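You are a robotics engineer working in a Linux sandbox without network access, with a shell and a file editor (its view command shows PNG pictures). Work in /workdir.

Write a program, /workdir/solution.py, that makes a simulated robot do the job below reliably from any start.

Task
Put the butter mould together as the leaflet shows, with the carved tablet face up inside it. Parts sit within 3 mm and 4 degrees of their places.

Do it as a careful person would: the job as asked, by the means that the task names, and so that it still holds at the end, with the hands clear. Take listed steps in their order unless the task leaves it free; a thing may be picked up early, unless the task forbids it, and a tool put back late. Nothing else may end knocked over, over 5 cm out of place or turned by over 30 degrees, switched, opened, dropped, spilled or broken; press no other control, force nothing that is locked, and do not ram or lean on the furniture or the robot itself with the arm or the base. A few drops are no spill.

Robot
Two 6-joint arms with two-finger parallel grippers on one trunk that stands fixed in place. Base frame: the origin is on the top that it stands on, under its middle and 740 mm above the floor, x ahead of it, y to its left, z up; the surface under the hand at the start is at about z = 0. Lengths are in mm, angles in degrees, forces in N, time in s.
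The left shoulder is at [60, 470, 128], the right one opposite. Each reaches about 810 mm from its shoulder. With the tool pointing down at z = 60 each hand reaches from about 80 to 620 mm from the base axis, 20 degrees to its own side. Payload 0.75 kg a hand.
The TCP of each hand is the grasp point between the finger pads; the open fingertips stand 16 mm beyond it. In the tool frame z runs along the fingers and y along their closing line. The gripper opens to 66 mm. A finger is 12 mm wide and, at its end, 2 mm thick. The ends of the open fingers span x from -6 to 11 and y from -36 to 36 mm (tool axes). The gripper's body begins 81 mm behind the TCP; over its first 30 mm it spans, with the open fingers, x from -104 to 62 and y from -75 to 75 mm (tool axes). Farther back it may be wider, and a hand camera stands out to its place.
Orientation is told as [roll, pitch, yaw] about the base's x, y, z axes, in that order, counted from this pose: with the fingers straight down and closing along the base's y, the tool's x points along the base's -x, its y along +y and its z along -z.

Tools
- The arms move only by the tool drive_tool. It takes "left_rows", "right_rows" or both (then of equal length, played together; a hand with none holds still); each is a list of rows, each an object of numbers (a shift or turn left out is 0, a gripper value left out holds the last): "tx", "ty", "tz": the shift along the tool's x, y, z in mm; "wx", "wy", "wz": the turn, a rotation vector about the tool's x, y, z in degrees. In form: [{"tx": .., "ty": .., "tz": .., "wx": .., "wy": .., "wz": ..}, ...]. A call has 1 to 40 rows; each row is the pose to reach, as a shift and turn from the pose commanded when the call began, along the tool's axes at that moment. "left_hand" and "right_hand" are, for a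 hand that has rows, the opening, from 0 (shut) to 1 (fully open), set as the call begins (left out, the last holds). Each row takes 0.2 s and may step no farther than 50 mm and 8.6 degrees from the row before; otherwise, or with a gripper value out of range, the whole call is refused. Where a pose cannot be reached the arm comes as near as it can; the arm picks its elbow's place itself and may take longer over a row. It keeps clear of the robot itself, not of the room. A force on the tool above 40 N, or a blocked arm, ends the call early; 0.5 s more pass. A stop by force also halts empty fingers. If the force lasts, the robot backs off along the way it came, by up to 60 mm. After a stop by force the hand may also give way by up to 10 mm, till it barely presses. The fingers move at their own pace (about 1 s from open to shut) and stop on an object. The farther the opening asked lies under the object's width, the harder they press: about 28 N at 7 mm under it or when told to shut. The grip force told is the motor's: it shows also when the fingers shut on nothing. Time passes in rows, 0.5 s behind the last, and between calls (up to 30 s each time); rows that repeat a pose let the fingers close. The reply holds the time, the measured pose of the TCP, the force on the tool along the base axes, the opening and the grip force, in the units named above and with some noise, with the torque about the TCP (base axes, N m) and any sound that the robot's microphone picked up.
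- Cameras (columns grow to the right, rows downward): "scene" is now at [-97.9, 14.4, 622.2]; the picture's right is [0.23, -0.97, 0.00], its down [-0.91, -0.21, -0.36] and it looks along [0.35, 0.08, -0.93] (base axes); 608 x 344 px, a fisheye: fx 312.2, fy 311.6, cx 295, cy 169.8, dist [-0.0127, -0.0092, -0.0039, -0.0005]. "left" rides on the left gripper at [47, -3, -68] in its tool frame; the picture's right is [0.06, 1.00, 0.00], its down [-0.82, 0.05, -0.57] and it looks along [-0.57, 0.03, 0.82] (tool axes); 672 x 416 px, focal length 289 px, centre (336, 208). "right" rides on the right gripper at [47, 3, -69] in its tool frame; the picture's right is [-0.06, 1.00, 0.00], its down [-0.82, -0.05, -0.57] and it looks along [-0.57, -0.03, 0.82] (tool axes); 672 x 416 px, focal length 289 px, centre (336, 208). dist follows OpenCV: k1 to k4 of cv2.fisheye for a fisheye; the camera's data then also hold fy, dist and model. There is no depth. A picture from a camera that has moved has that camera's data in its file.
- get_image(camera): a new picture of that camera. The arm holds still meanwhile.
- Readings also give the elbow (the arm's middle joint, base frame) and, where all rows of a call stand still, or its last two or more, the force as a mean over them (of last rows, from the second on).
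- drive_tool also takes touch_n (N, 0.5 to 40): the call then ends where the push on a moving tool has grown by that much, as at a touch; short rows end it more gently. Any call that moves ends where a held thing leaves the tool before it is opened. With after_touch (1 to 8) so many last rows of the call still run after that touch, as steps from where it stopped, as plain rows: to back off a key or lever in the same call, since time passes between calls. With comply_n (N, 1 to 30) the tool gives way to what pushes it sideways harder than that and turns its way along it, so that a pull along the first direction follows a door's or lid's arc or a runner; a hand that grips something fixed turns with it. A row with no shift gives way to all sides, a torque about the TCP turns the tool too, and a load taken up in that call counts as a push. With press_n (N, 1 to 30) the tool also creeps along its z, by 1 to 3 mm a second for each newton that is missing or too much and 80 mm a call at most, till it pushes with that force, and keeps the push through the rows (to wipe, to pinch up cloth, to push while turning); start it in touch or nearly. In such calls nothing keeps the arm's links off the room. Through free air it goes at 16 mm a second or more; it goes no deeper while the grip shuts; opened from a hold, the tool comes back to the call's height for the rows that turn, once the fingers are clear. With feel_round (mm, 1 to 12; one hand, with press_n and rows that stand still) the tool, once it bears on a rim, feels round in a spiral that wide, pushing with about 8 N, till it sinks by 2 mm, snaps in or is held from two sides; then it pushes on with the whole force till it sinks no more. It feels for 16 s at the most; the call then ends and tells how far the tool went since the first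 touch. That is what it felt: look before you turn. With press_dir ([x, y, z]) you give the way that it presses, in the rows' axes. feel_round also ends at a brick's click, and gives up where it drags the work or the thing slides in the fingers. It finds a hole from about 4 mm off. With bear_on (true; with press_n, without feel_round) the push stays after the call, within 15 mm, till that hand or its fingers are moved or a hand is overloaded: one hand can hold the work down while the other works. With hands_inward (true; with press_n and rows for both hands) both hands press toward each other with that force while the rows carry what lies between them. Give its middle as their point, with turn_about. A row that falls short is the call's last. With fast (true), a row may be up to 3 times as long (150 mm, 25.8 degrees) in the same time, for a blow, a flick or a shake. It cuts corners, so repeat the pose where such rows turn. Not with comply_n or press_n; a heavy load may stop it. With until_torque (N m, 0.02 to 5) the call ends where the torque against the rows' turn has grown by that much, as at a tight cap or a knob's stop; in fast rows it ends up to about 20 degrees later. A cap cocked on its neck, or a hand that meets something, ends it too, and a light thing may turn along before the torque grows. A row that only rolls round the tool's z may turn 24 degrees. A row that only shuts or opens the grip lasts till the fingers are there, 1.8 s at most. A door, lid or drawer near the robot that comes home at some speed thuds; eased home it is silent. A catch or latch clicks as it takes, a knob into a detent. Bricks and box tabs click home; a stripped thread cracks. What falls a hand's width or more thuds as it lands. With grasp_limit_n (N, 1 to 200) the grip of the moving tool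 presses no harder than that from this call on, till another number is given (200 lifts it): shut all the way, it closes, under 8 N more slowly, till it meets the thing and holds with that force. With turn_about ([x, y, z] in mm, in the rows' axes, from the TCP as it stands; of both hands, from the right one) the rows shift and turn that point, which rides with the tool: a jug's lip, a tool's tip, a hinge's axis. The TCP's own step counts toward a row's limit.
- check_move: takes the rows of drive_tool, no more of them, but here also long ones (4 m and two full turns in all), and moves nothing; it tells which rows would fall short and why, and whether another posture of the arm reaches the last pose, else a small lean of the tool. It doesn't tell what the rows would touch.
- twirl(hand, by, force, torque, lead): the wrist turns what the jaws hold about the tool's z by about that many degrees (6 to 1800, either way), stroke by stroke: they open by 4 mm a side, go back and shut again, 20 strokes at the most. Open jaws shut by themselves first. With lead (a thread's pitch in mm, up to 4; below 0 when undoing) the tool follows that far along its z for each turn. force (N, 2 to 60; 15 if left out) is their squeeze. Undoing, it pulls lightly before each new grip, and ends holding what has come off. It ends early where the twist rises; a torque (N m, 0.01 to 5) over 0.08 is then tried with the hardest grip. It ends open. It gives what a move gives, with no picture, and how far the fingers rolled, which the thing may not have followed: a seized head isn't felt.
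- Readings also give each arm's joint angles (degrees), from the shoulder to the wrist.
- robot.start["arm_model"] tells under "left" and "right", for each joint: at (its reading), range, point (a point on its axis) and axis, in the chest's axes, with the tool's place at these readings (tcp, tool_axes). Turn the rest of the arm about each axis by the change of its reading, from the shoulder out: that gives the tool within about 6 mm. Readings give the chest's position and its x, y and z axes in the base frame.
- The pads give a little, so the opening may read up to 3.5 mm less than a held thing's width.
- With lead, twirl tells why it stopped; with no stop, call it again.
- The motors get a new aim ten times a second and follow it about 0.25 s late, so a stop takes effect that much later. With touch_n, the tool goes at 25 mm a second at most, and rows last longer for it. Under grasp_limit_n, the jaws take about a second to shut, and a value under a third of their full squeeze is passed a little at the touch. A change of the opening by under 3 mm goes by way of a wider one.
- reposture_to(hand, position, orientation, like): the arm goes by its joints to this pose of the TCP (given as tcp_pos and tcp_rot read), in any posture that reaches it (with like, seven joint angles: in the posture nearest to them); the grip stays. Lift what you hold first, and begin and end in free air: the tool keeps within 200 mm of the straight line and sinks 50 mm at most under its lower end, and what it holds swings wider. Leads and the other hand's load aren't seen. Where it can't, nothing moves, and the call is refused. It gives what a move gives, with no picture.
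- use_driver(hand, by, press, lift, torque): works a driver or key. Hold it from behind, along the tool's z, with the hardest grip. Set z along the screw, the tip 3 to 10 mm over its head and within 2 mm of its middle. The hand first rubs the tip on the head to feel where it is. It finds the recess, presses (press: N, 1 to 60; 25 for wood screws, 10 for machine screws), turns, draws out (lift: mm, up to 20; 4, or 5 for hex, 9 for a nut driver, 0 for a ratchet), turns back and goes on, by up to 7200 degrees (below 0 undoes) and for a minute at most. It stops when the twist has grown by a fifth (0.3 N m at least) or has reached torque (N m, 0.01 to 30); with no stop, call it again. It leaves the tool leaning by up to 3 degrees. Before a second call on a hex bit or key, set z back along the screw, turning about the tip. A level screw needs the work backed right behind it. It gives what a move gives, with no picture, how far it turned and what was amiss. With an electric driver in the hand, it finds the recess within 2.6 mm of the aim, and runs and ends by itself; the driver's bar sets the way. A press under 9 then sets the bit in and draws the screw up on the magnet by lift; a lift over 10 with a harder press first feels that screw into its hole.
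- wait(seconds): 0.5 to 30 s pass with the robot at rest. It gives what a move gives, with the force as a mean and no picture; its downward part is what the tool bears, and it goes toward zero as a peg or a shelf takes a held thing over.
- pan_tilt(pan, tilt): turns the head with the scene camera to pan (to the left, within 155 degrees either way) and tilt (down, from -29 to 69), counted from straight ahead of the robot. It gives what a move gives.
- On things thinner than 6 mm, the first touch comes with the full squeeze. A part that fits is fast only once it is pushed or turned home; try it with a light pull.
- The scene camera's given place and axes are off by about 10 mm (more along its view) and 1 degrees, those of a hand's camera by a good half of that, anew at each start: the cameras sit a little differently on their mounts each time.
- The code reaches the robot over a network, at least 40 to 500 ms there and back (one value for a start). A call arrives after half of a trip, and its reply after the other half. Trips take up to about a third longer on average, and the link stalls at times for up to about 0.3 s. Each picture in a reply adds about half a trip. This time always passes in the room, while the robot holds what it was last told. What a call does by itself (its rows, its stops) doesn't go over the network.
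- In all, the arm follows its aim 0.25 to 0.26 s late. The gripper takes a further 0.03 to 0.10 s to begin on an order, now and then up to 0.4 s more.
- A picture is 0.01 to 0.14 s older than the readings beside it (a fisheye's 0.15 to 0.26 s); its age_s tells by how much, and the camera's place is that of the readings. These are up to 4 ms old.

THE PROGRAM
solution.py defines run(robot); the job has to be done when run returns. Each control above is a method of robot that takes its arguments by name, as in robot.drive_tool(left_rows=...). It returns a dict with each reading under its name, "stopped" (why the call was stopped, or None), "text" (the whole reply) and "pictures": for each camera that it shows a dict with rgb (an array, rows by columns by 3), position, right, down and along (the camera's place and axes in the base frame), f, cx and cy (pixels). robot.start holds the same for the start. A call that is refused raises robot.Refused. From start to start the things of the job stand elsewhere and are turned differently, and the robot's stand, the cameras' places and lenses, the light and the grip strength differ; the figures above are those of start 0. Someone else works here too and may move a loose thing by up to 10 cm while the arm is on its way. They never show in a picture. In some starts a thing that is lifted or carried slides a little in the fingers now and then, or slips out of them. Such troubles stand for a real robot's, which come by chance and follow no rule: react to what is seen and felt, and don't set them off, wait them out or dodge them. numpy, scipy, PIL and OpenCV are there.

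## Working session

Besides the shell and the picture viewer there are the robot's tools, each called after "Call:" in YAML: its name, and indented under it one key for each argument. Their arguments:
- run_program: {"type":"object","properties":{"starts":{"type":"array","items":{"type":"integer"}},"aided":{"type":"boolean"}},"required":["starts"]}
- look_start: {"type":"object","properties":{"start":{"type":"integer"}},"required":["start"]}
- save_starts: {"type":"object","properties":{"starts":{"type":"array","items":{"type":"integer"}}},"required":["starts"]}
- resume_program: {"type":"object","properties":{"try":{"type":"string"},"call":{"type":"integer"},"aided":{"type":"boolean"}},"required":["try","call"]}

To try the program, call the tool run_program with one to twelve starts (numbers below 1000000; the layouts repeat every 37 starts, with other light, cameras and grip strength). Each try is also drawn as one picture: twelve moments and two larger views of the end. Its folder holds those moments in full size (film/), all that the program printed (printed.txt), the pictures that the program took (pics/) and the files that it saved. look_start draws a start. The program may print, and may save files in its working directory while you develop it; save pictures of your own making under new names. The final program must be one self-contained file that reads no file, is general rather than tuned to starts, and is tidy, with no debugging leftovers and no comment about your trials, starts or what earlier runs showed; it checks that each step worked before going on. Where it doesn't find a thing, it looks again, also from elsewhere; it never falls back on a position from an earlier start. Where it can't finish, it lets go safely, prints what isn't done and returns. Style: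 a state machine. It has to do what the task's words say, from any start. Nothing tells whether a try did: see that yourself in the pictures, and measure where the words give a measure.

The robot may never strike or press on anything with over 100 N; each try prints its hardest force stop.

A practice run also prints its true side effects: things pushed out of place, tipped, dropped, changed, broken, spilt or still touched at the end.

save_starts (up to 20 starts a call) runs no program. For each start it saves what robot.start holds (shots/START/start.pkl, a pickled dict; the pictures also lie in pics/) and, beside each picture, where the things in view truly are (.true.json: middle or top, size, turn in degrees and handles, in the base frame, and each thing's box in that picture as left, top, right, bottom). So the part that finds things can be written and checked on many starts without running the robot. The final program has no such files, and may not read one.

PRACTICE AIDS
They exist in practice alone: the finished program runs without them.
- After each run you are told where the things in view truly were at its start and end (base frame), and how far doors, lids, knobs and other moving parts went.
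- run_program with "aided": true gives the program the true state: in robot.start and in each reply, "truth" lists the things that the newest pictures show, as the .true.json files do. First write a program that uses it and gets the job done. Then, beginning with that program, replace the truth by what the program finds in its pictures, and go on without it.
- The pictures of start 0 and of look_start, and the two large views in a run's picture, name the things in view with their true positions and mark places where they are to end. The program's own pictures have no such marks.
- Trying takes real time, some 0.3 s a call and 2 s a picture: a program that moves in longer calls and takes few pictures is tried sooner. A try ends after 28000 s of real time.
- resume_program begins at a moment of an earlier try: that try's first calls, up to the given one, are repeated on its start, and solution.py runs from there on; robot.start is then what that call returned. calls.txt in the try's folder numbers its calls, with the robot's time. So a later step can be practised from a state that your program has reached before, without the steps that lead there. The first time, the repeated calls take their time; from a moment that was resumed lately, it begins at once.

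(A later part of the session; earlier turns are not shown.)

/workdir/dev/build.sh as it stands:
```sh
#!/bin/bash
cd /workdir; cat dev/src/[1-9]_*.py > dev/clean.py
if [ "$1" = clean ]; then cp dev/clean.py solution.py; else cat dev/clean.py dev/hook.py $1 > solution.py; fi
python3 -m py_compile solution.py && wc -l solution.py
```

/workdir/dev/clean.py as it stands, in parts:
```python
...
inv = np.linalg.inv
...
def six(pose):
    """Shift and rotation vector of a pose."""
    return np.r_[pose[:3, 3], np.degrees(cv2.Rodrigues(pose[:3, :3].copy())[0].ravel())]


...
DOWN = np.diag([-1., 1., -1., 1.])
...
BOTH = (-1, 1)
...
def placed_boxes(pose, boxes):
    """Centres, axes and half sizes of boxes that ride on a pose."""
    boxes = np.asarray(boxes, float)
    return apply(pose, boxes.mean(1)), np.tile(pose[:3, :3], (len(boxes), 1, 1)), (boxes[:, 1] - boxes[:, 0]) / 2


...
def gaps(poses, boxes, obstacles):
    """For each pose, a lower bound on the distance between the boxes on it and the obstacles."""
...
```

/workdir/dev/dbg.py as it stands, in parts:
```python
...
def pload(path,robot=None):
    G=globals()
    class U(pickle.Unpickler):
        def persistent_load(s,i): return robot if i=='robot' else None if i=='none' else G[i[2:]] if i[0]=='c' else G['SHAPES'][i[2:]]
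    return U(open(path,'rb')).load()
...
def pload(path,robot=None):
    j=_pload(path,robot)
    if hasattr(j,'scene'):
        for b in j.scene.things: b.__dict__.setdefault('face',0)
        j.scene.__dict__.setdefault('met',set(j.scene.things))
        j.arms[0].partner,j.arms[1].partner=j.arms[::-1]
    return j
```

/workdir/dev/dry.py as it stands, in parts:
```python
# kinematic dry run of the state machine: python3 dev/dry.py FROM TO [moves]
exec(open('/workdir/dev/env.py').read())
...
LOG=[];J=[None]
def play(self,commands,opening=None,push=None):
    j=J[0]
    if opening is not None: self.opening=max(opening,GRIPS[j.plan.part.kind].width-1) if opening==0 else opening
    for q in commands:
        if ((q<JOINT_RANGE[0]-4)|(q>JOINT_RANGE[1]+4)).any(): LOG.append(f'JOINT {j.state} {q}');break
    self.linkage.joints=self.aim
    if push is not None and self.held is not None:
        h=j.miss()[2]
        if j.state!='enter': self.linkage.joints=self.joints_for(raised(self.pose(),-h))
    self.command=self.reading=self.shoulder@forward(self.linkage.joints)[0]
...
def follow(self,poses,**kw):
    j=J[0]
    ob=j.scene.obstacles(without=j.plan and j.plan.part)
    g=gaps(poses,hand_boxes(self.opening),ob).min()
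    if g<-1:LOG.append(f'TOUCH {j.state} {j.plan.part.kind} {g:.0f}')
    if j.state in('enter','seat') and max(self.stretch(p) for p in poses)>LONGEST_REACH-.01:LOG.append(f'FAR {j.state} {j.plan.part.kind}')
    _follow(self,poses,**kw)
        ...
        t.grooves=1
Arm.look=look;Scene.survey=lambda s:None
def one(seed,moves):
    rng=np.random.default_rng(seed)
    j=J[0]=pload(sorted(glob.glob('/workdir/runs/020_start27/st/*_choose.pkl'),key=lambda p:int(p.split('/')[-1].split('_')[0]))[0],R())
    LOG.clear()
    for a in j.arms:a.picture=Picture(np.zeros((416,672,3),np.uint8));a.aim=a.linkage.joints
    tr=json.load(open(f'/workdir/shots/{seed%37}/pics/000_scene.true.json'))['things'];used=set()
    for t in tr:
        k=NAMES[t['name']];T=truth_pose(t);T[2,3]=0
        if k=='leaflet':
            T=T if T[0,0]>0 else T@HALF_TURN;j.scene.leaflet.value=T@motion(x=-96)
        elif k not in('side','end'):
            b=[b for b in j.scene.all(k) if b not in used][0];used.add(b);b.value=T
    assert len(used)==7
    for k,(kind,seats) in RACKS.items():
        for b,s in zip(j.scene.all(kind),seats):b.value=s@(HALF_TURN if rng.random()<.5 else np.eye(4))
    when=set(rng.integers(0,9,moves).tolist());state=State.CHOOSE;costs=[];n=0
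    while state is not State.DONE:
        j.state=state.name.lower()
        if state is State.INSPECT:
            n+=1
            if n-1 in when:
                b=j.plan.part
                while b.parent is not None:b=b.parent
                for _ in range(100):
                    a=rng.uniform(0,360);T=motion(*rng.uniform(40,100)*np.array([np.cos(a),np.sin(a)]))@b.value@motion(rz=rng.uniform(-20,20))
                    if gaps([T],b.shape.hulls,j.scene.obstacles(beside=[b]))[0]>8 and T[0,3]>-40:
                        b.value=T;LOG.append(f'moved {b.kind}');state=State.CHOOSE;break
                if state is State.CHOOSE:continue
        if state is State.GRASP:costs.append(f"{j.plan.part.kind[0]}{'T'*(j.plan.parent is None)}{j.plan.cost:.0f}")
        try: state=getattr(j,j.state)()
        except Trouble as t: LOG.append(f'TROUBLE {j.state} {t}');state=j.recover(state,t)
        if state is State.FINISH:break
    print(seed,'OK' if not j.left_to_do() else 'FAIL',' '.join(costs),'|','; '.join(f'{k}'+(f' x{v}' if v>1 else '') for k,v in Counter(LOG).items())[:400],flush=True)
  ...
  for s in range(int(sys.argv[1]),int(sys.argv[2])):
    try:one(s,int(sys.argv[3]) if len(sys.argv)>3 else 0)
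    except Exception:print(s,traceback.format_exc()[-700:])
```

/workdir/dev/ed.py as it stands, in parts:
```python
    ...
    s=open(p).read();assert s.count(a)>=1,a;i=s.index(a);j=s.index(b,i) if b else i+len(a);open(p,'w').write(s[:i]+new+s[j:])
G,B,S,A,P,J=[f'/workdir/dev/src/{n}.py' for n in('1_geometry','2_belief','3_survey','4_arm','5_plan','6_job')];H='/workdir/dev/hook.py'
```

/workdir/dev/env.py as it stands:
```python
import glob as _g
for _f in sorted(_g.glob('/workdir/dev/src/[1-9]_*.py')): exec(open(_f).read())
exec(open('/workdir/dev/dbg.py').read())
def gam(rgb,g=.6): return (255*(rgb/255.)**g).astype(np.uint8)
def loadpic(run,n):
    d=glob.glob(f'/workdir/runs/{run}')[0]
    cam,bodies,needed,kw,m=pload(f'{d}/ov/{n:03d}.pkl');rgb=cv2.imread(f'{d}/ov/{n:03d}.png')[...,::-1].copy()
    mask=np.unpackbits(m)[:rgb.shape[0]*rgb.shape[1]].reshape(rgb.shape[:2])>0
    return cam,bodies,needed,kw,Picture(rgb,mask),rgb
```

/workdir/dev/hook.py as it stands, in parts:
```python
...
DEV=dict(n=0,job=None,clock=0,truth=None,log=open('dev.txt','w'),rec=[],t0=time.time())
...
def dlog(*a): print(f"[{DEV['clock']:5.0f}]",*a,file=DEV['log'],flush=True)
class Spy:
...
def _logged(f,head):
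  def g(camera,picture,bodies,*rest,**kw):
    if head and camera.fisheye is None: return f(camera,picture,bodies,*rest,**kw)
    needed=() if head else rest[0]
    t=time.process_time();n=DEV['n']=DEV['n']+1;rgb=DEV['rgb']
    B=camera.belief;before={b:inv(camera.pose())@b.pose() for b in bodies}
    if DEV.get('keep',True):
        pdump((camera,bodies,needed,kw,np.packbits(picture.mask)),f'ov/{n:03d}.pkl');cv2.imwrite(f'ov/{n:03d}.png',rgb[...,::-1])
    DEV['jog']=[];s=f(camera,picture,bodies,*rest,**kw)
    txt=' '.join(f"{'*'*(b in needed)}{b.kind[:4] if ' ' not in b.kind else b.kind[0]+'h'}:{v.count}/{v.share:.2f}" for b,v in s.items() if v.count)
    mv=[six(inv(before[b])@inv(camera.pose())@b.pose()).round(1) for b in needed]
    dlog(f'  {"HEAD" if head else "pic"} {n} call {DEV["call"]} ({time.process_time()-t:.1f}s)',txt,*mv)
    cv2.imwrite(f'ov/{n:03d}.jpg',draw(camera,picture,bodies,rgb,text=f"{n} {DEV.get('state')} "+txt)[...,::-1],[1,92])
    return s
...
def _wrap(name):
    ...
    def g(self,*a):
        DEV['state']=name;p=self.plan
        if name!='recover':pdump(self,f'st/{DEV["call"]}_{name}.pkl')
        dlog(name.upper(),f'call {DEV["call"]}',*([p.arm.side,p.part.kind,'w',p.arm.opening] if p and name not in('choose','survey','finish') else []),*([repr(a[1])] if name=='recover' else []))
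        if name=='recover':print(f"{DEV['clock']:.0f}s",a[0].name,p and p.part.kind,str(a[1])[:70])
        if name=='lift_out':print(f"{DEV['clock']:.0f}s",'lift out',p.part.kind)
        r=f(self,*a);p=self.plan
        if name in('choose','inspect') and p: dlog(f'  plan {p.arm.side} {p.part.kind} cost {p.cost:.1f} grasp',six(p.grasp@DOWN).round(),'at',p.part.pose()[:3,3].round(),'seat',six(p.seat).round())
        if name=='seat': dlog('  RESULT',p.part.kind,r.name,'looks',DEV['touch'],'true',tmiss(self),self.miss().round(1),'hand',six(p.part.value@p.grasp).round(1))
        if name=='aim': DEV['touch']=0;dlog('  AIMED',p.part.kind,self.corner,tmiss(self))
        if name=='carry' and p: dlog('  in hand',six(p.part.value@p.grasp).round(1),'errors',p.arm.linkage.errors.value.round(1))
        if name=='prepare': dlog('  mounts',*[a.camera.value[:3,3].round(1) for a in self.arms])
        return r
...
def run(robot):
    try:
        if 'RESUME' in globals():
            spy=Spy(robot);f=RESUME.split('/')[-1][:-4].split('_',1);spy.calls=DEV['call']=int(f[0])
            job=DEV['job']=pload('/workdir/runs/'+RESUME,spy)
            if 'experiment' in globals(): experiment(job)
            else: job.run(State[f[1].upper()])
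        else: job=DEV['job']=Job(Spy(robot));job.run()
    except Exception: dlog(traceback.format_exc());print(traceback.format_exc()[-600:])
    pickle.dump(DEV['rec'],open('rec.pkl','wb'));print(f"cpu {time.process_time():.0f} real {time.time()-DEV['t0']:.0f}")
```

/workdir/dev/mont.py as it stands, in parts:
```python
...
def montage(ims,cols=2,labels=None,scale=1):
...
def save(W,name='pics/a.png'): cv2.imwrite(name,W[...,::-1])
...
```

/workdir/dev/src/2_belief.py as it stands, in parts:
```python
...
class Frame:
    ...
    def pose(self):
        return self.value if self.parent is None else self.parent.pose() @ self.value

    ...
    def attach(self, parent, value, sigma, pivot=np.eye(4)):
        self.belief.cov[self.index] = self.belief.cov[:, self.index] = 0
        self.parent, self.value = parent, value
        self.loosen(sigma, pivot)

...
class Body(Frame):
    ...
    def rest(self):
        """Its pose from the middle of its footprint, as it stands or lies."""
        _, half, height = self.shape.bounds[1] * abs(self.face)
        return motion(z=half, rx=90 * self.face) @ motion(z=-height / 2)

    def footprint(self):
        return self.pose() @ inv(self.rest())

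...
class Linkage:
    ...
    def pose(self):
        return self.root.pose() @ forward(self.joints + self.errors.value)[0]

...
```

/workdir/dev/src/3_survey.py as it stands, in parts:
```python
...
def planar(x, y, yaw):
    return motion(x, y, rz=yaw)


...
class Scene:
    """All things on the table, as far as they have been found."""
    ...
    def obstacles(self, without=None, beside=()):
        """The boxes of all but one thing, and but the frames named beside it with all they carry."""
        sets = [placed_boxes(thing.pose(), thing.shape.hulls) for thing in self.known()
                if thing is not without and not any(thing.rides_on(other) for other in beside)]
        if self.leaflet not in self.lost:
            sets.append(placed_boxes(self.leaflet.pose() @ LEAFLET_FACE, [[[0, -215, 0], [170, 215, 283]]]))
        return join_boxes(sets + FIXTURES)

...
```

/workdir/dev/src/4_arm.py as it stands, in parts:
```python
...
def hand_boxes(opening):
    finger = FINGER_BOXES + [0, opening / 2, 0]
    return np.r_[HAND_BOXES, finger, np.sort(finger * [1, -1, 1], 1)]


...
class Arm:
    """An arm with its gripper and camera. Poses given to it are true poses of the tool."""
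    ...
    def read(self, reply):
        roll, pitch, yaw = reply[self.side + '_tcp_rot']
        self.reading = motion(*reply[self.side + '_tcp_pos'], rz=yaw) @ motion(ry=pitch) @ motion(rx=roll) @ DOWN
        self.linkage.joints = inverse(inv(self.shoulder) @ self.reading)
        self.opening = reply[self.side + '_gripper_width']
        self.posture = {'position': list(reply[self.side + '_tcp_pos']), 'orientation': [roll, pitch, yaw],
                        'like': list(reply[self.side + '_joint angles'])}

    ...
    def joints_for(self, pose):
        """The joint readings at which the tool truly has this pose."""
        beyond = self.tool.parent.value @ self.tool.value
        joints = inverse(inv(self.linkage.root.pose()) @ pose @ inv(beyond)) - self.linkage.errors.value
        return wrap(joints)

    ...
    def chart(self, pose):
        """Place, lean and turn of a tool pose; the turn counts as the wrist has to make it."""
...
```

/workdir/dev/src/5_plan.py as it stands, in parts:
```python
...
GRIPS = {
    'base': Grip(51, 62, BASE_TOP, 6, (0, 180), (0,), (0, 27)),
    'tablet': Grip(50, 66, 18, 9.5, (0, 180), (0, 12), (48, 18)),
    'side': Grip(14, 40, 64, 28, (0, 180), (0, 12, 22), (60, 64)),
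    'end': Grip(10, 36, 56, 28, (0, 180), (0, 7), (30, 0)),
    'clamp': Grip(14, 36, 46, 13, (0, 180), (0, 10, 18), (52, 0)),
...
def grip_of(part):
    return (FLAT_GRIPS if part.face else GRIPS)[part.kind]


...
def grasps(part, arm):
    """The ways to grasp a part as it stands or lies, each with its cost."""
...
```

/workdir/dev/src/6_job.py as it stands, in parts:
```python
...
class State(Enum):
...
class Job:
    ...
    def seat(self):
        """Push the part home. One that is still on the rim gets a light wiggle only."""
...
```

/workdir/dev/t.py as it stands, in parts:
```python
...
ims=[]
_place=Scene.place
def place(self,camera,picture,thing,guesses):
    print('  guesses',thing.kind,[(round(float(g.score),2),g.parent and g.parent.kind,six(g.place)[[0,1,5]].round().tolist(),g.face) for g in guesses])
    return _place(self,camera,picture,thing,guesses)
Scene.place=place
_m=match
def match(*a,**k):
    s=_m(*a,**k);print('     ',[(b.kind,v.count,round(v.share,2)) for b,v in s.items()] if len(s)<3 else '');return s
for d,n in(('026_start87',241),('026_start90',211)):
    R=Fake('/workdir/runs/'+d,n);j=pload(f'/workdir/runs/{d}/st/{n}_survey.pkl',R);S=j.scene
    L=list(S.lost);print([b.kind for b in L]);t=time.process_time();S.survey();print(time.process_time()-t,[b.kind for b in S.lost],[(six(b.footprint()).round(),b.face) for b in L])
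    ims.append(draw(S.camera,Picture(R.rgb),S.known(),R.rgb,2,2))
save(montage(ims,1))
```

```bash
cd /workdir; export OMP_NUM_THREADS=1; python3 - <<'E'
s=open('dev/dry.py').read()
s=s.replace("if opening is not None: self.opening=max(opening,GRIPS[j.plan.part.kind].width-1) if opening==0 else opening","if opening is not None: self.opening=(grip_of(j.plan.part) if j.state!='take_over' else GRIPS[j.plan.part.kind]).width-1 if opening==0 else opening")
s=s.replace("    if g<-1:LOG","    g2=gaps(poses,hand_boxes(self.opening),placed_boxes(self.partner.pose(),hand_boxes(self.partner.opening))).min()\n    if g2<5:LOG.append(f'HANDS {j.state} {g2:.0f}')\n    if g<-1:LOG")
s=s.replace("Arm.look=look;","Arm.look=look;Scene.place=lambda *a:True;")
s=s.replace("def one(seed,moves):","def one(seed,moves,drops=0):")
s=s.replace("state=State.CHOOSE;costs","fall=set(rng.integers(1,7,drops).tolist());state=State.CHOOSE;costs")
s=s.replace("        if state is State.GRASP:costs","""        if state is State.CARRY and len(j.placed) in fall:
            fall.discard(len(j.placed));b=j.plan.part;u=rng.random();c=u*b.pose()[:2,3]+(1-u)*j.scene.base.pose()[:2,3];b.face=int(rng.choice(BOTH))
            for _ in range(300):
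                T=planar(*c+rng.normal(0,30+_/3,2),rng.uniform(0,360))@b.rest()
                if gaps([T],b.shape.hulls,j.scene.obstacles(without=b))[0]>3:break
            j.plan.arm.held=None;j.plan.arm.opening=0;b.attach(None,T,(1,1,.2,.1,.1,1));LOG.append(f'DROP {b.kind} {six(b.footprint())[[0,1,5]].round()} gap {gaps([T],b.shape.hulls,j.scene.obstacles(without=b))[0]:.0f}');state=State.RETREAT;continue
        if state is State.GRASP:costs""")
s=s.replace("int(sys.argv[3]) if len(sys.argv)>3 else 0)","*map(int,(sys.argv+['0','0'])[3:5]))")
open('dev/dry.py','w').write(s)
E
(timeout 500 python3 dev/dry.py 0 6 0 1 > /tmp/a.txt 2>&1 &  timeout 500 python3 dev/dry.py 6 12 0 1 > /tmp/b.txt 2>&1; wait); cat /tmp/a.txt /tmp/b.txt
```

```text
0 OK bT0 t1 s2 s2 sT1 s6 e0 e1 c1 c1 r3 | DROP side [ 13. 256. -81.] gap 32
1 FAIL bT0 t1 s2 s2 | DROP side [159. 159. 164.] gap 7; TROUBLE choose there is no way to lift the fallen side x7
2 OK bT0 t2 s2 s2 e0 eT1 e0 e1 c2 c3 r3 | DROP end [365. 230.  99.] gap 8
3 OK bT2 t2 s2 sT1 s2 s2 e0 e3 c2 c3 r4 | DROP side [123.  70. 144.] gap 14; few seat end 40
4 FAIL t1 s2 s3 e1 | DROP end [373. 140. 172.] gap 7; TROUBLE choose there is no way to lift the fallen end x7
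5 OK t2 s2 s3 e0 e1 c1 c3 cT2 c4 r1 | DROP clamp [ 225. -204.   18.] gap 80
022_start36  | 6s lost [] worst 11 mm 2 deg | 1s lost [] worst 11 mm 2 deg
022_start46  | 5s lost [] worst 8 mm 1 deg | 1s lost [] worst 9 mm 1 deg
022_start48  | 5s lost [] worst 15 mm 1 deg | 1s lost [] worst 15 mm 1 deg
022_start64  | 6s lost [] worst 19 mm 1 deg | 1s lost [] worst 20 mm 1 deg
020_start14  | 5s lost [] worst 11 mm 1 deg | 1s lost [] worst 12 mm 1 deg
020_start18  | 7s lost [] worst 29 mm 1 deg | 0s lost [] worst 29 mm 1 deg
020_start19  | 5s lost [] worst 11 mm 1 deg | 0s lost [] worst 12 mm 1 deg
020_start21  | 5s lost [] worst 11 mm 1 deg | 0s lost [] worst 9 mm 1 deg
020_start22  | 5s lost [] worst 12 mm 1 deg | 0s lost [] worst 13 mm 1 deg
020_start23  | 7s lost [] worst 22 mm 2 deg | 1s lost [] worst 22 mm 2 deg
020_start24  | 5s lost [] worst 25 mm 1 deg | 1s lost [] worst 25 mm 1 deg
020_start25  | 5s lost [] worst 7 mm 2 deg | 1s lost [] worst 9 mm 2 deg
020_start26  | 6s lost [] worst 12 mm 1 deg | 1s lost [] worst 12 mm 0 deg
020_start27  | 6s lost [] worst 11 mm 1 deg | 1s lost [] worst 9 mm 1 deg
019_start12  | 5s lost [] worst 11 mm 0 deg | 1s lost [] worst 9 mm 0 deg
019_start13  | 4s lost [] worst 19 mm 1 deg | 0s lost [] worst 21 mm 1 deg
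019_start14  | 4s lost [] worst 11 mm 1 deg | 0s lost [] worst 12 mm 1 deg
019_start15  | 4s lost [] worst 13 mm 1 deg | 0s lost [] worst 13 mm 1 deg
019_start16  | 5s lost [] worst 17 mm 1 deg | 1s lost [] worst 17 mm 1 deg
019_start17  | 5s lost [] worst 11 mm 1 deg | 1s lost [] worst 10 mm 1 deg
/018_start0  | 6s lost ['tablet'] worst 11 mm 1 deg | 1s lost [] worst 14 mm 1 deg
018_start11  | 7s lost [] worst 3 mm 1 deg | 1s lost [] worst 4 mm 1 deg
6 OK t1 s2 s2 e0 eT1 e0 e2 c1 c5 r5 | DROP end [356. 183. -62.] gap 6; few seat end 40
7 FAIL t1 s2 | DROP side [114.  89. -23.] gap 5; TROUBLE choose there is no way to lift the fallen side x7
8 OK bT0 t1 s2 s3 e1 e2 eT17 e1 c1 c3 r1 | DROP end [367.  98.  93.] gap 34; TOUCH grasp end -4; TOUCH grasp end -7; TOUCH grasp end -1
9 OK bT0 t1 s2 s2 e0 e3 eT1 e1 c1 c5 r1 | DROP end [374. 141.  96.] gap 7
10 OK bT0 t1 s2 s2 e0 e0 c1 cT3 c1 c2 r3 | DROP clamp [ 139. -110.  126.] gap 17; TOUCH grasp clamp -5; TOUCH grasp clamp -11
11 OK bT0 t1 s2 s3 e1 eT2 e1 e2 c1 c1 r1 | DROP end [ 215.  260. -176.] gap 4
```

```bash
cd /workdir; pkill -f t_survey; python3 - <<'E'
s=open('dev/hook.py').read()
s=s.replace("""            spy=Spy(robot);f=RESUME.split""","""            RESUME=globals()['RESUME']
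            if isinstance(RESUME,dict):RESUME=RESUME[min(RESUME,key=lambda t:abs(t-robot.start['clock']))]
            spy=Spy(robot);f=RESUME.split""")
s=s.replace("if head and camera.fisheye is None: return","if head and (camera.fisheye is None and DEV.get('inobs') or kw.get('least')==0): return")
s=s.replace("DEV['jog']=[];s=f(camera,picture,bodies,*rest,**kw)","DEV['inobs']=not head;s=f(camera,picture,bodies,*rest,**kw);DEV['inobs']=False")
s=s.replace("name not in('choose','survey','finish')","name not in('choose','survey','search','finish')")
s+='''
_place=Scene.place
def place(self,camera,picture,thing,guesses):
    r=_place(self,camera,picture,thing,guesses)
    if thing in self.met: dlog('  PLACE',thing.kind,len(guesses),r,six(thing.footprint()).round(),thing.face,thing.parent and thing.parent.kind)
    return r
Scene.place=place
_take=Arm.take
def take(self,part,grasp,width):
    e=six(inv(part.pose()@grasp)@self.pose()).round(1)
    try:_take(self,part,grasp,width)
    finally:dlog('  TAKE',self.side,part.kind,'miss',e,'w',self.opening,'F',self.force.round())
Arm.take=take
'''
open('dev/hook.py','w').write(s)
E
grep "SURVEY call 241" runs/026_start87/dev.txt; grep "SURVEY call 211" runs/026_start90/dev.txt; sed -n 240,243p runs/026_start87/calls.txt | cut -c1-120; cat dev/lg.sh
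```

```text
[  530] SURVEY call 241
[  434] SURVEY call 211
240 527.7 s drive_tool
241 530.2 s drive_tool
242 534.2 s drive_tool
243 534.5 s get_image
#!/bin/bash
# lg.sh RUN START FROM TO [p: with pictures] [n: with moves]
awk -v a=${3:-0} -v b=${4:-99999} '{t=substr($0,2,5)+0; if($0!~/^\[/ || (t>=a&&t<=b)) print}' /workdir/runs/$1_start$2/dev.txt | { [[ $5 == *n* ]] && cat || grep -v "^\[ *[0-9]*\]     n"; } | { [[ $5 == *p* ]] && cat || grep -v "  pic \|  HEAD "; } | sed 's/  */ /g' | cut -c1-${W:-230}
```

```bash
cd /workdir; echo "
RESUME={530:'026_start87/st/241_survey.pkl',434:'026_start90/st/211_survey.pkl'}" > dev/x1.py; dev/build.sh dev/x1.py
```

```text
2159 solution.py
```

Call:
resume_program:
  try: "026_start87"
  call: 241
  aided: true

```text
start 87: the program ran to its end; ended at 820 s after 105 calls; force stops 0; side effects: none; picture: runs/028_start87/film.png
truly, at the start (base frame, mm): butter mould base middle [328.0, -98.0, 14.0], turned 119.0 degrees; carved tablet middle [321.0, -496.0, 9.0], turned -21.0 degrees; grooved side middle [173.0, 242.0, 38.0], turned -76.0 degrees; end board middle [492.0, 242.0, 34.0], turned -105.0 degrees; wooden clamp middle [92.0, -131.0, 23.0], turned 41.0 degrees; grooved side middle [227.0, 256.0, 38.0], turned -76.0 degrees; end board middle [467.0, 149.0, 34.0], turned -105.0 degrees; wooden clamp middle [413.0, -308.0, 23.0], turned 11.0 degrees; butter rammer middle [298.0, -351.0, 32.0], turned -50.0 degrees; end holder middle [479.0, 195.0, 8.0], turned -105.0 degrees; side holder middle [200.0, 249.0, 8.0], turned -76.0 degrees; leaflet middle [589.0, -135.0, 133.0], turned -88.0 degrees
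truly, at the end (base frame, mm): butter mould base middle [215.0, 1.0, 14.0], turned 165.0 degrees; carved tablet middle [215.0, 0.0, 30.0], turned -15.0 degrees; grooved side middle [206.0, -31.0, 51.0], turned -15.0 degrees; end board middle [162.0, 14.0, 55.0], turned -105.0 degrees; wooden clamp middle [286.0, -18.0, 76.0], turned -15.0 degrees; grooved side middle [223.0, 33.0, 51.0], turned 165.0 degrees; end board middle [267.0, -13.0, 55.0], turned -105.0 degrees; wooden clamp middle [414.0, -340.0, 53.0], turned 3.0 degrees; butter rammer middle [298.0, -351.0, 32.0], turned -50.0 degrees; side holder middle [200.0, 251.0, 8.0], turned -76.0 degrees
608s SEARCH clamp not found: clamp
685s SEARCH clamp not found: clamp
731s INSPECT clamp the clamp is not where it was seen
820s SEARCH clamp not found: clamp
Not in place: clamp, rammer (not found: clamp).
cpu 64 real 1217
```

Call:
resume_program:
  try: "026_start90"
  call: 211
  aided: true

```text
start 90: the program ran to its end; ended at 654 s after 39 calls; force stops 0; side effects: none; picture: runs/029_start90/film.png
truly, at the start (base frame, mm): butter mould base middle [313.0, -25.0, 14.0], turned 179.0 degrees; carved tablet middle [167.0, -250.0, 9.0], turned 0.0 degrees; grooved side middle [155.0, 243.0, 38.0], turned -64.0 degrees; end board middle [334.0, 225.0, 34.0], turned -83.0 degrees; wooden clamp middle [268.0, -265.0, 23.0], turned -160.0 degrees; grooved side middle [205.0, 268.0, 38.0], turned -64.0 degrees; end board middle [346.0, 130.0, 34.0], turned -83.0 degrees; wooden clamp middle [254.0, -413.0, 23.0], turned -132.0 degrees; butter rammer middle [120.0, -32.0, 32.0], turned -124.0 degrees; end holder middle [340.0, 178.0, 8.0], turned -83.0 degrees; side holder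 middle [180.0, 255.0, 8.0], turned -64.0 degrees; leaflet middle [573.0, 46.0, 133.0], turned -101.0 degrees
truly, at the end (base frame, mm): butter mould base middle [267.0, 16.0, 14.0], turned 114.0 degrees; carved tablet middle [267.0, 16.0, 30.0], turned -66.0 degrees; grooved side middle [238.0, 2.0, 51.0], turned -65.0 degrees; end board middle [245.0, 66.0, 55.0], turned -155.0 degrees; wooden clamp middle [268.0, -265.0, 23.0], turned -160.0 degrees; grooved side middle [298.0, 30.0, 51.0], turned 114.0 degrees; end board middle [126.0, 78.0, 5.0], turned -90.0 degrees; wooden clamp middle [254.0, -413.0, 23.0], turned -132.0 degrees; butter rammer middle [120.0, -32.0, 32.0], turned -124.0 degrees; side holder middle [179.0, 257.0, 8.0], turned -64.0 degrees
628s GRASP end the fingers did not get round the end
637s CHOOSE end there is no way to lift the fallen end
637s CHOOSE end there is no way to lift the fallen end
637s CHOOSE end there is no way to lift the fallen end
637s CHOOSE end there is no way to lift the fallen end
637s CHOOSE end there is no way to lift the fallen end
637s CHOOSE end there is no way to lift the fallen end
Not in place: end, clamp, clamp, rammer (there is no way to lift the fallen end).
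cpu 29 real 1012
```

```bash
cd /workdir; ls runs | tail -3; W=190 dev/lg.sh 028 87 0 9999 p | head -90
```

```text
026_start97
028_start87
029_start90
[ 0] SURVEY call 241
[ 531] HEAD 1 call 243 (0.3s) base:252/0.98 sh:358/0.95 eh:171/0.92 ramm:105/0.90 tabl:27/0.45 clam:79/0.86 side:123/0.97 side:140/0.92 end:34/0.87 end:48/0.94
[ 531] PLACE clamp 6 True [ 458. -360. 0. 0. 0. -33.] -1 None
[ 531] HEAD 2 call 243 (0.2s) base:253/0.98 sh:358/0.95 eh:171/0.92 ramm:105/0.90 tabl:27/0.45 clam:87/0.88 clam:62/0.47 side:117/0.93 side:140/0.95 end:36/0.83 end:49/0.94
[ 538] HEAD 3 call 246 (0.2s) base:253/0.97 sh:358/0.95 eh:171/0.92 ramm:105/0.91 tabl:27/0.45 clam:89/0.90 side:117/0.91 side:141/0.95 end:35/0.87 end:49/0.92
[ 538] PLACE clamp 6 True [ 458. -360. 0. 0. -0. -33.] -1 None
[ 538] HEAD 4 call 246 (0.2s) base:253/0.97 sh:358/0.95 eh:171/0.92 ramm:105/0.91 tabl:27/0.45 clam:90/0.90 clam:62/0.48 side:117/0.91 side:141/0.95 end:35/0.87 end:49/0.92
[ 547] HEAD 5 call 249 (0.2s) base:253/0.98 sh:358/0.96 eh:171/0.92 ramm:105/0.90 tabl:27/0.52 clam:90/0.90 side:117/0.92 side:142/0.95 end:35/0.85 end:49/0.92
[ 547] PLACE clamp 6 True [ 458. -360. 0. 0. 0. -33.] -1 None
[ 547] HEAD 6 call 249 (0.2s) base:253/0.98 sh:358/0.95 eh:171/0.92 ramm:105/0.90 tabl:27/0.52 clam:90/0.90 clam:62/0.48 side:117/0.92 side:142/0.95 end:35/0.85 end:49/0.92
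[ 547] SEARCH call 249
[ 552] pic 7 call 251 (0.4s) base:186/0.79 sh:377/0.99 eh:174/0.97 side:62/0.91 side:129/0.88 end:53/0.96
[ 552] PLACE clamp 1 False [ 0. 0. 0. 0. 0. 139.] 0 None
[ 552] HEAD 8 call 251 (0.4s) base:316/0.78 sh:657/1.00 eh:298/0.97 tabl:1/1.00 side:109/0.90 side:234/0.88 end:93/0.97
[ 558] pic 9 call 253 (0.4s) base:121/0.77 sh:371/0.95 eh:182/0.99 ramm:75/0.80 clam:73/0.65 side:79/0.83 side:81/0.81 end:27/0.86
[ 558] PLACE clamp 2 False [ 0. 0. 0. 0. 0. -56.] 0 None
[ 558] HEAD 10 call 253 (0.4s) base:206/0.76 sh:648/0.95 eh:320/0.98 ramm:130/0.80 clam:129/0.67 side:137/0.88 side:144/0.84 end:50/0.91 end:6/1.00
[ 562] pic 11 call 255 (0.2s) base:139/0.68 sh:422/0.95 tabl:18/0.67 side:100/0.91 side:83/0.81 end:28/1.00
[ 562] PLACE clamp 1 False [ 0. 0. 0. 0. 0. 110.] 0 None
[ 562] HEAD 12 call 255 (0.4s) base:240/0.69 sh:743/0.96 eh:11/1.00 tabl:33/0.66 side:177/0.94 side:145/0.84 end:3/0.68 end:52/0.98
[ 573] pic 13 call 258 (0.2s) sh:273/1.00
[ 573] PLACE clamp 2 False [ 0. 0. 0. 0. 0. -85.] 0 None
[ 573] HEAD 14 call 258 (0.2s) sh:477/1.00 eh:8/0.88
[ 581] pic 15 call 261 (0.3s) base:203/0.77 ramm:29/0.95 clam:41/0.83 side:66/0.95 side:124/0.93 end:72/0.91
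[ 581] PLACE clamp 6 False [ 0. 0. 0. 0. 0. 80.] 0 None
[ 581] HEAD 16 call 261 (0.3s) base:349/0.78 ramm:52/0.97 tabl:8/0.00 clam:69/0.82 side:116/0.98 side:212/0.91 end:128/0.90
[ 587] pic 17 call 263 (0.4s) base:165/0.65 sh:109/0.96 eh:91/0.92 ramm:41/0.97 clam:83/0.90 side:126/0.81 side:100/0.83 end:14/0.88 end:26/0.96
[ 587] PLACE clamp 1 False [ 0. 0. 0. 0. 0. -115.] 0 None
[ 587] HEAD 18 call 263 (0.4s) base:291/0.63 sh:189/0.95 eh:156/0.92 ramm:72/0.99 clam:144/0.92 side:214/0.82 side:173/0.77 end:24/0.91 end:47/0.91
[ 591] pic 19 call 265 (0.4s) base:156/0.81 sh:14/0.65 eh:78/0.94 ramm:107/1.00 tabl:18/0.53 clam:69/0.88 side:72/0.92 side:130/0.82 end:19/0.60 end:32/0.92
[ 591] PLACE clamp 1 False [ 0. 0. 0. 0. 0. 51.] 0 None
[ 591] HEAD 20 call 265 (0.2s) base:282/0.79 sh:23/0.69 eh:134/0.95 ramm:192/0.97 tabl:29/0.59 clam:119/0.91 side:129/0.89 side:226/0.79 end:31/0.68 end:57/0.96
[ 602] pic 21 call 268 (0.1s) ramm:122/0.81
[ 602] PLACE clamp 6 False [ 0. 0. 0. 0. 0. -144.] 0 None
[ 602] HEAD 22 call 268 (0.2s) ramm:212/0.83
[ 608] RECOVER call 269 right clamp w 66.3 Trouble('not found: clamp')
[ 608] SURVEY call 269
[ 608] HEAD 23 call 270 (0.3s) base:252/0.97 sh:358/0.96 eh:171/0.92 ramm:105/0.90 tabl:27/0.38 clam:91/0.87 side:116/0.92 side:142/0.93 end:34/0.87 end:48/0.92
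[ 608] PLACE clamp 6 True [ 458. -360. 0. -0. -0. -34.] -1 None
[ 608] HEAD 24 call 270 (0.3s) base:252/0.97 sh:358/0.97 eh:171/0.92 ramm:105/0.90 tabl:27/0.38 clam:91/0.87 clam:72/0.38 side:116/0.92 side:142/0.93 end:34/0.87 end:48/0.92
[ 616] HEAD 25 call 273 (0.3s) base:252/0.96 sh:358/0.97 eh:171/0.92 ramm:105/0.91 tabl:27/0.41 clam:91/0.85 side:116/0.91 side:142/0.90 end:34/0.87 end:48/0.92
[ 616] PLACE clamp 6 True [ 458. -360. 0. -0. -0. -33.] -1 None
[ 616] HEAD 26 call 273 (0.3s) base:252/0.96 sh:358/0.97 eh:171/0.92 ramm:105/0.91 tabl:27/0.41 clam:91/0.85 clam:62/0.47 side:116/0.91 side:142/0.90 end:34/0.87 end:48/0.92
[ 624] HEAD 27 call 276 (0.2s) base:252/0.97 sh:358/0.97 eh:171/0.92 ramm:105/0.91 tabl:27/0.48 clam:91/0.87 side:116/0.91 side:142/0.94 end:34/0.87 end:48/0.92
[ 624] PLACE clamp 6 True [ 458. -361. 0. -0. -0. -34.] -1 None
[ 624] HEAD 28 call 276 (0.2s) base:252/0.97 sh:358/0.97 eh:171/0.92 ramm:105/0.91 tabl:27/0.48 clam:91/0.87 clam:70/0.47 side:116/0.91 side:143/0.94 end:34/0.87 end:48/0.92
[ 624] SEARCH call 276
[ 629] pic 29 call 278 (0.4s) base:184/0.79 sh:378/0.99 eh:173/0.97 side:66/0.88 side:135/0.86 end:55/0.98
[ 629] PLACE clamp 1 False [ 0. 0. 0. 0. 0. 139.] 0 None
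[ 629] HEAD 30 call 278 (0.4s) base:319/0.78 sh:659/0.99 eh:299/0.96 side:116/0.88 side:240/0.87 end:98/0.97
[ 635] pic 31 call 280 (0.4s) base:121/0.72 sh:370/0.94 eh:185/0.97 ramm:76/0.84 clam:73/0.63 side:81/0.89 side:78/0.85 end:27/0.86
[ 635] PLACE clamp 2 True [ 408. -320. 0. 0. 0. 99.] 0 None
[ 635] HEAD 32 call 280 (0.4s) base:204/0.73 sh:646/0.94 eh:318/0.97 ramm:131/0.80 clam:128/0.63 clam:51/0.51 side:140/0.88 side:142/0.84 end:49/0.88 end:12/0.88
[ 640] pic 33 call 282 (0.3s) base:138/0.67 sh:416/0.96 tabl:13/0.86 side:100/0.93 side:79/0.83 end:28/0.97
[ 640] PLACE clamp 1 False [ 0. 0. 0. 0. 0. -96.] 0 None
[ 640] HEAD 34 call 282 (0.4s) base:239/0.67 sh:730/0.96 eh:14/1.00 tabl:23/0.80 side:177/0.93 side:141/0.83 end:4/0.76 end:51/0.93
[ 650] pic 35 call 285 (0.2s) sh:272/1.00
[ 650] PLACE clamp 2 False [ 0. 0. 0. 0. 0. 69.] 0 None
[ 650] HEAD 36 call 285 (0.2s) sh:473/1.00
[ 658] pic 37 call 288 (0.3s) base:207/0.80 ramm:25/0.94 clam:45/0.80 side:81/0.91 side:125/0.92 end:73/0.80
[ 658] PLACE clamp 6 True [ 440. -339. 0. 0. 0. -20.] 0 None
[ 658] HEAD 38 call 288 (0.5s) base:361/0.79 sh:12/0.77 ramm:46/0.96 tabl:11/0.55 clam:74/0.84 clam:127/0.40 side:149/0.93 side:213/0.93 end:126/0.83
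[ 665] pic 39 call 290 (0.4s) base:164/0.71 sh:110/0.94 eh:91/0.97 ramm:38/1.00 clam:83/0.90 side:125/0.85 side:100/0.79 end:14/0.88 end:25/0.97
[ 665] PLACE clamp 1 False [ 0. 0. 0. 0. 0. 145.] 0 None
[ 665] HEAD 40 call 290 (0.4s) base:292/0.68 sh:191/0.95 eh:158/0.95 ramm:69/0.98 clam:144/0.91 side:213/0.85 side:172/0.82 end:24/0.91 end:45/0.94
[ 669] pic 41 call 292 (0.4s) base:155/0.81 sh:14/0.79 eh:79/0.94 ramm:108/1.00 tabl:18/0.68 clam:71/0.90 side:71/0.93 side:129/0.84 end:20/0.72 end:30/0.94
[ 669] PLACE clamp 1 False [ 0. 0. 0. 0. 0. -49.] 0 None
[ 669] HEAD 42 call 292 (0.2s) base:282/0.78 sh:22/0.77 eh:137/0.96 ramm:193/0.98 tabl:30/0.69 clam:122/0.92 side:130/0.88 side:226/0.82 end:33/0.66 end:56/0.97
[ 680] pic 43 call 295 (0.1s) ramm:121/0.80
[ 680] PLACE clamp 6 False [ 0. 0. 0. 0. 0. 116.] 0 None
[ 680] HEAD 44 call 295 (0.2s) ramm:208/0.80
[ 685] RECOVER call 296 right clamp w 66.3 Trouble('not found: clamp')
[ 685] SURVEY call 296
[ 685] HEAD 45 call 297 (0.3s) base:250/0.96 sh:358/0.97 eh:171/0.93 ramm:105/0.91 tabl:27/0.38 clam:91/0.87 side:116/0.91 side:142/0.92 end:34/0.87 end:48/0.92
[ 685] PLACE clamp 6 True [ 458. -360. 0. 0. -0. 147.] 1 None
[ 685] HEAD 46 call 297 (0.3s) base:250/0.96 sh:358/0.97 eh:171/0.93 ramm:105/0.91 tabl:27/0.38 clam:91/0.87 clam:65/0.39 side:116/0.91 side:142/0.92 end:34/0.87 end:48/0.92
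[ 693] HEAD 47 call 300 (0.3s) base:249/0.96 sh:358/0.98 eh:171/0.92 ramm:105/0.91 tabl:27/0.41 clam:91/0.87 side:116/0.91 side:142/0.90 end:34/0.87 end:48/0.92
[ 693] PLACE clamp 6 True [ 458. -361. 0. -0. -0. -34.] -1 None
[ 693] HEAD 48 call 300 (0.3s) base:249/0.96 sh:358/0.99 eh:171/0.93 ramm:105/0.91 tabl:27/0.41 clam:91/0.87 clam:70/0.48 side:116/0.91 side:142/0.90 end:34/0.87 end:48/0.92
[ 702] HEAD 49 call 303 (0.2s) base:249/0.96 sh:358/0.97 eh:171/0.92 ramm:105/0.89 tabl:27/0.48 clam:91/0.85 side:116/0.91 side:142/0.94 end:34/0.87 end:48/0.92
[ 702] PLACE clamp 6 True [ 458. -360. 0. -0. 0. 147.] 1 None
[ 702] HEAD 50 call 303 (0.3s) base:248/0.96 sh:358/0.97 eh:171/0.92 ramm:105/0.89 tabl:27/0.41 clam:91/0.85 clam:64/0.41 side:116/0.91 side:142/0.94 end:34/0.87 end:48/0.92
[ 702] SEARCH call 303
[ 707] pic 51 call 305 (0.4s) base:180/0.78 sh:374/1.00 eh:173/0.98 side:63/0.91 side:130/0.88 end:55/0.95
[ 707] PLACE clamp 1 False [ 0. 0. 0. 0. 0. -48.] 0 None
[ 707] HEAD 52 call 305 (0.4s) base:310/0.79 sh:654/0.99 eh:297/0.97 side:112/0.92 side:232/0.88 end:96/0.95
[ 712] pic 53 call 307 (0.4s) base:119/0.74 sh:369/0.96 eh:182/1.00 ramm:76/0.84 clam:72/0.60 side:79/0.85 side:77/0.90 end:27/0.86
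[ 712] PLACE clamp 2 True [ 410. -335. 0. 0. 0. -82.] 0 None
[ 712] HEAD 54 call 307 (0.4s) base:200/0.76 sh:645/0.95 eh:320/0.99 ramm:131/0.80 clam:126/0.63 clam:50/0.56 side:137/0.88 side:139/0.87 end:49/0.90 end:8/1.00
[ 720] CHOOSE call 309
```

```bash
cd /workdir; W=190 dev/lg.sh 029 90 0 9999 p | head -60
```

```text
[ 0] SURVEY call 211
[ 439] HEAD 1 call 213 (0.3s) base:232/0.91 sh:347/0.95 eh:192/0.96 ramm:127/0.98 tabl:24/0.48 clam:86/0.83 clam:76/0.96 side:150/0.76 side:133/0.88 end:39/0.83
[ 439] PLACE end 8 True [128. 80. 0. -0. -0. 90.] -1 None
[ 439] HEAD 2 call 213 (0.3s) base:231/0.92 sh:347/0.95 eh:192/0.96 ramm:127/0.98 tabl:24/0.48 clam:86/0.83 clam:76/0.96 side:150/0.76 side:133/0.85 end:80/0.99 end:38/0.83
[ 439] CHOOSE call 213
[ 439] plan left end cost 16.0 grasp [ 28. -12. 28. 89. 13. 13.] at [155. 80. 5.] seat [ 195. -77. 154. 0. 69. -166.]
[ 439] INSPECT call 213 left end w 35.6
[ 447] pic 3 call 215 (0.5s) base:305/0.79 sh:179/1.00 eh:111/0.97 ramm:172/0.87 side:165/0.95 *end:118/0.92 end:12/0.73 [-1. -0. -0.7 0. 0.3 -0. ]
[ 447] PLACE end 4 True [128. 80. -0. -0. -0. 90.] -1 None
[ 447] pic 4 call 216 (0.3s) base:304/0.78 sh:179/1.00 eh:111/0.96 ramm:172/0.86 side:165/0.96 *end:117/0.92 end:12/0.65 [-0.7 -0.2 -0.1 -0. -0. 0.1]
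[ 447] plan left end cost 16.0 grasp [ 28. -12. 28. 89. 13. 13.] at [156. 79. 5.] seat [ 195. -77. 154. 0. 69. -166.]
[ 447] GRASP call 216 left end w 66.0
[ 461] pic 5 call 220 (0.4s) base:248/0.80 sh:122/0.75 side:50/0.96 *end:198/0.94 [-0.6 0.9 -0.1 0.2 -0.1 0.1]
[ 628] RECOVER call 240 left end w 65.3 Trouble('the fingers did not get round the end')
[ 628] RETREAT call 240 left end w 65.3
[ 632] SURVEY call 243
[ 637] HEAD 6 call 245 (0.3s) base:231/0.37 sh:347/0.96 eh:192/0.93 ramm:127/0.98 tabl:24/0.76 clam:86/0.84 clam:76/0.96 side:151/0.44 side:131/0.35 end:80/0.05 end:38/0.74
[ 637] PLACE end 7 True [138. 75. 0. -0. -0. 90.] -1 None
[ 637] PLACE base 1 True [246. 16. 0. 0. 0. -65.] 0 None
[ 637] HEAD 7 call 245 (0.6s) base:233/0.96 sh:346/0.95 eh:182/0.97 ramm:127/0.98 tabl:24/0.65 clam:86/0.84 clam:76/0.96 side:153/0.79 side:135/0.89 end:81/1.00 end:34/0.84
[ 637] CHOOSE call 245
[ 637] RECOVER call 245 left end w 65.9 Trouble('there is no way to lift the fallen end')
[ 637] SURVEY call 245
[ 637] HEAD 8 call 246 (0.2s) base:233/0.96 sh:347/0.96 eh:181/0.98 ramm:127/0.98 tabl:24/0.51 clam:86/0.84 clam:76/0.97 side:153/0.79 side:135/0.89 end:81/0.99 end:35/0.85
[ 637] CHOOSE call 246
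[ 637] RECOVER call 246 left end w 65.9 Trouble('there is no way to lift the fallen end')
[ 637] SURVEY call 246
[ 637] HEAD 9 call 247 (0.2s) base:233/0.97 sh:346/0.96 eh:181/0.99 ramm:127/0.98 tabl:24/0.58 clam:86/0.84 clam:76/0.96 side:153/0.79 side:135/0.90 end:81/0.99 end:35/0.85
[ 637] CHOOSE call 247
[ 637] RECOVER call 247 left end w 65.9 Trouble('there is no way to lift the fallen end')
[ 637] SURVEY call 247
[ 637] HEAD 10 call 248 (0.2s) base:233/0.97 sh:346/0.95 eh:181/0.97 ramm:127/0.98 tabl:24/0.58 clam:86/0.83 clam:76/0.96 side:153/0.79 side:135/0.89 end:81/1.00 end:35/0.85
[ 637] CHOOSE call 248
[ 637] RECOVER call 248 left end w 65.9 Trouble('there is no way to lift the fallen end')
[ 637] SURVEY call 248
[ 637] HEAD 11 call 249 (0.2s) base:233/0.97 sh:346/0.95 eh:181/0.99 ramm:127/0.98 tabl:24/0.65 clam:86/0.83 clam:76/0.97 side:152/0.81 side:135/0.89 end:81/1.00 end:35/0.85
[ 637] CHOOSE call 249
[ 637] RECOVER call 249 left end w 65.9 Trouble('there is no way to lift the fallen end')
[ 637] SURVEY call 249
[ 637] HEAD 12 call 250 (0.2s) base:233/0.96 sh:346/0.96 eh:181/0.99 ramm:127/0.98 tabl:24/0.65 clam:86/0.84 clam:76/0.96 side:152/0.78 side:136/0.89 end:81/1.00 end:35/0.85
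[ 637] CHOOSE call 250
[ 637] RECOVER call 250 left end w 65.9 Trouble('there is no way to lift the fallen end')
[ 637] GIVE_UP call 250 left end w 65.9
[ 637] FINISH call 250
```

```bash
cd /workdir; cat > dev/t.py <<'E'
exec(open('/workdir/dev/env.py').read())
j=pload('/workdir/runs/029_start90/st/216_grasp.pkl');_,arm,part,grasp,_,seat=j.plan
g=part.pose()@grasp;print(arm.joints_for(g),arm.joints_for(seat@grasp),arm.chart(g))
for r in pickle.load(open('/workdir/runs/029_start90/rec.pkl','rb'))[:7]:print(r['state'],len(r['cmd']),r['q0'].round(),r['aim'].round(),r['q'].round(),r['force'].round())
ob=j.scene.obstacles(without=part)
for gr,c in grasps(part,arm):
    p=part.pose()@gr
    if abs(six(inv(part.footprint())@p@DOWN)[3:5]).max()<1 or 1:print(six(p@DOWN).round(),round(c,1),gaps([p],hand_boxes(66),ob).round(),arm.joints_for(p)[5].round(),end=' | ') if c<2.2 and abs(p[2,2])>.999 else 0
ims=[cv2.imread(f'/workdir/runs/029_start90/ov/{n:03d}.jpg')[...,::-1] for n in(2,3,5)]+[cv2.imread(f'/workdir/runs/028_start87/ov/{n:03d}.jpg')[...,::-1] for n in(2,15,21)]
save(montage([cv2.resize(i,(600,372)) for i in ims],2))
E
python3 dev/t.py
```

```text
[ -79.4     7.01  127.26   -4.4    29.88 -165.44] [-84.8   15.03  91.16  26.6   30.    70.5 ] [128.13 107.14  16.6  -15.99   0.05  89.83]
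survey 20 [-86.   5. 108.   0.  60.   5.] [ 25. -19. 105.   3.  95.  24.] [ 25. -20. 105.   3.  95.  23.] [-2. -1. -4.]
inspect 20 [ 25. -20. 105.   3.  95.  23.] [-83.  17.  88.   4.  91.   6.] [-83.  17.  87.   4.  92.   5.] [ 0. -0.  2.]
grasp 35 [-83.  17.  87.   4.  92.   5.] [ -79.    2.  125.   -3.   38. -167.] [ -79.    2.  124.   -3.   38. -167.] [-1. -1.  2.]
grasp 14 [ -79.    2.  124.   -3.   38. -167.] [ -79.    4.  126.   -4.   34. -166.] [ -79.    5.  126.   -4.   34. -166.] [1. 0. 0.]
grasp 370 [ -79.    5.  126.   -4.   34. -166.] [-86.   3. 128.  18.  32. 169.] [-86.   4. 128.  18.  32. 169.] [ 0. -1.  0.]
grasp 394 [-86.   4. 128.  18.  32. 169.] [ -78.    8.  127.   -6.   30. -162.] [ -78.    6.  125.   -6.   30. -162.] [-7.  0. 10.]
retreat 2 [ -78.    6.  125.   -6.   30. -162.] [ -78.    8.  127.   -6.   30. -162.] [ -78.    6.  125.   -6.   30. -162.] [-6.  2. 10.]
[139.  79.  18.  -0.  -0. 180.] 0.0 [-7.] 98.0 | [145.  79.  18.   0.  -0.  -0.] 0.0 [-2.] -80.0 | [128. 104.  18.   0.  -0.  90.] 2.2 [1.] -172.0 | [128.  98.  18.   0.   0. -90.] 2.2 [-3.] 7.0 | [128.  60.  18.   0.  -0.  90.] 2.2 [-15.] -173.0 | [128.  54.  18.   0.   0. -90.] 2.2 [-15.] 6.0 | 
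```

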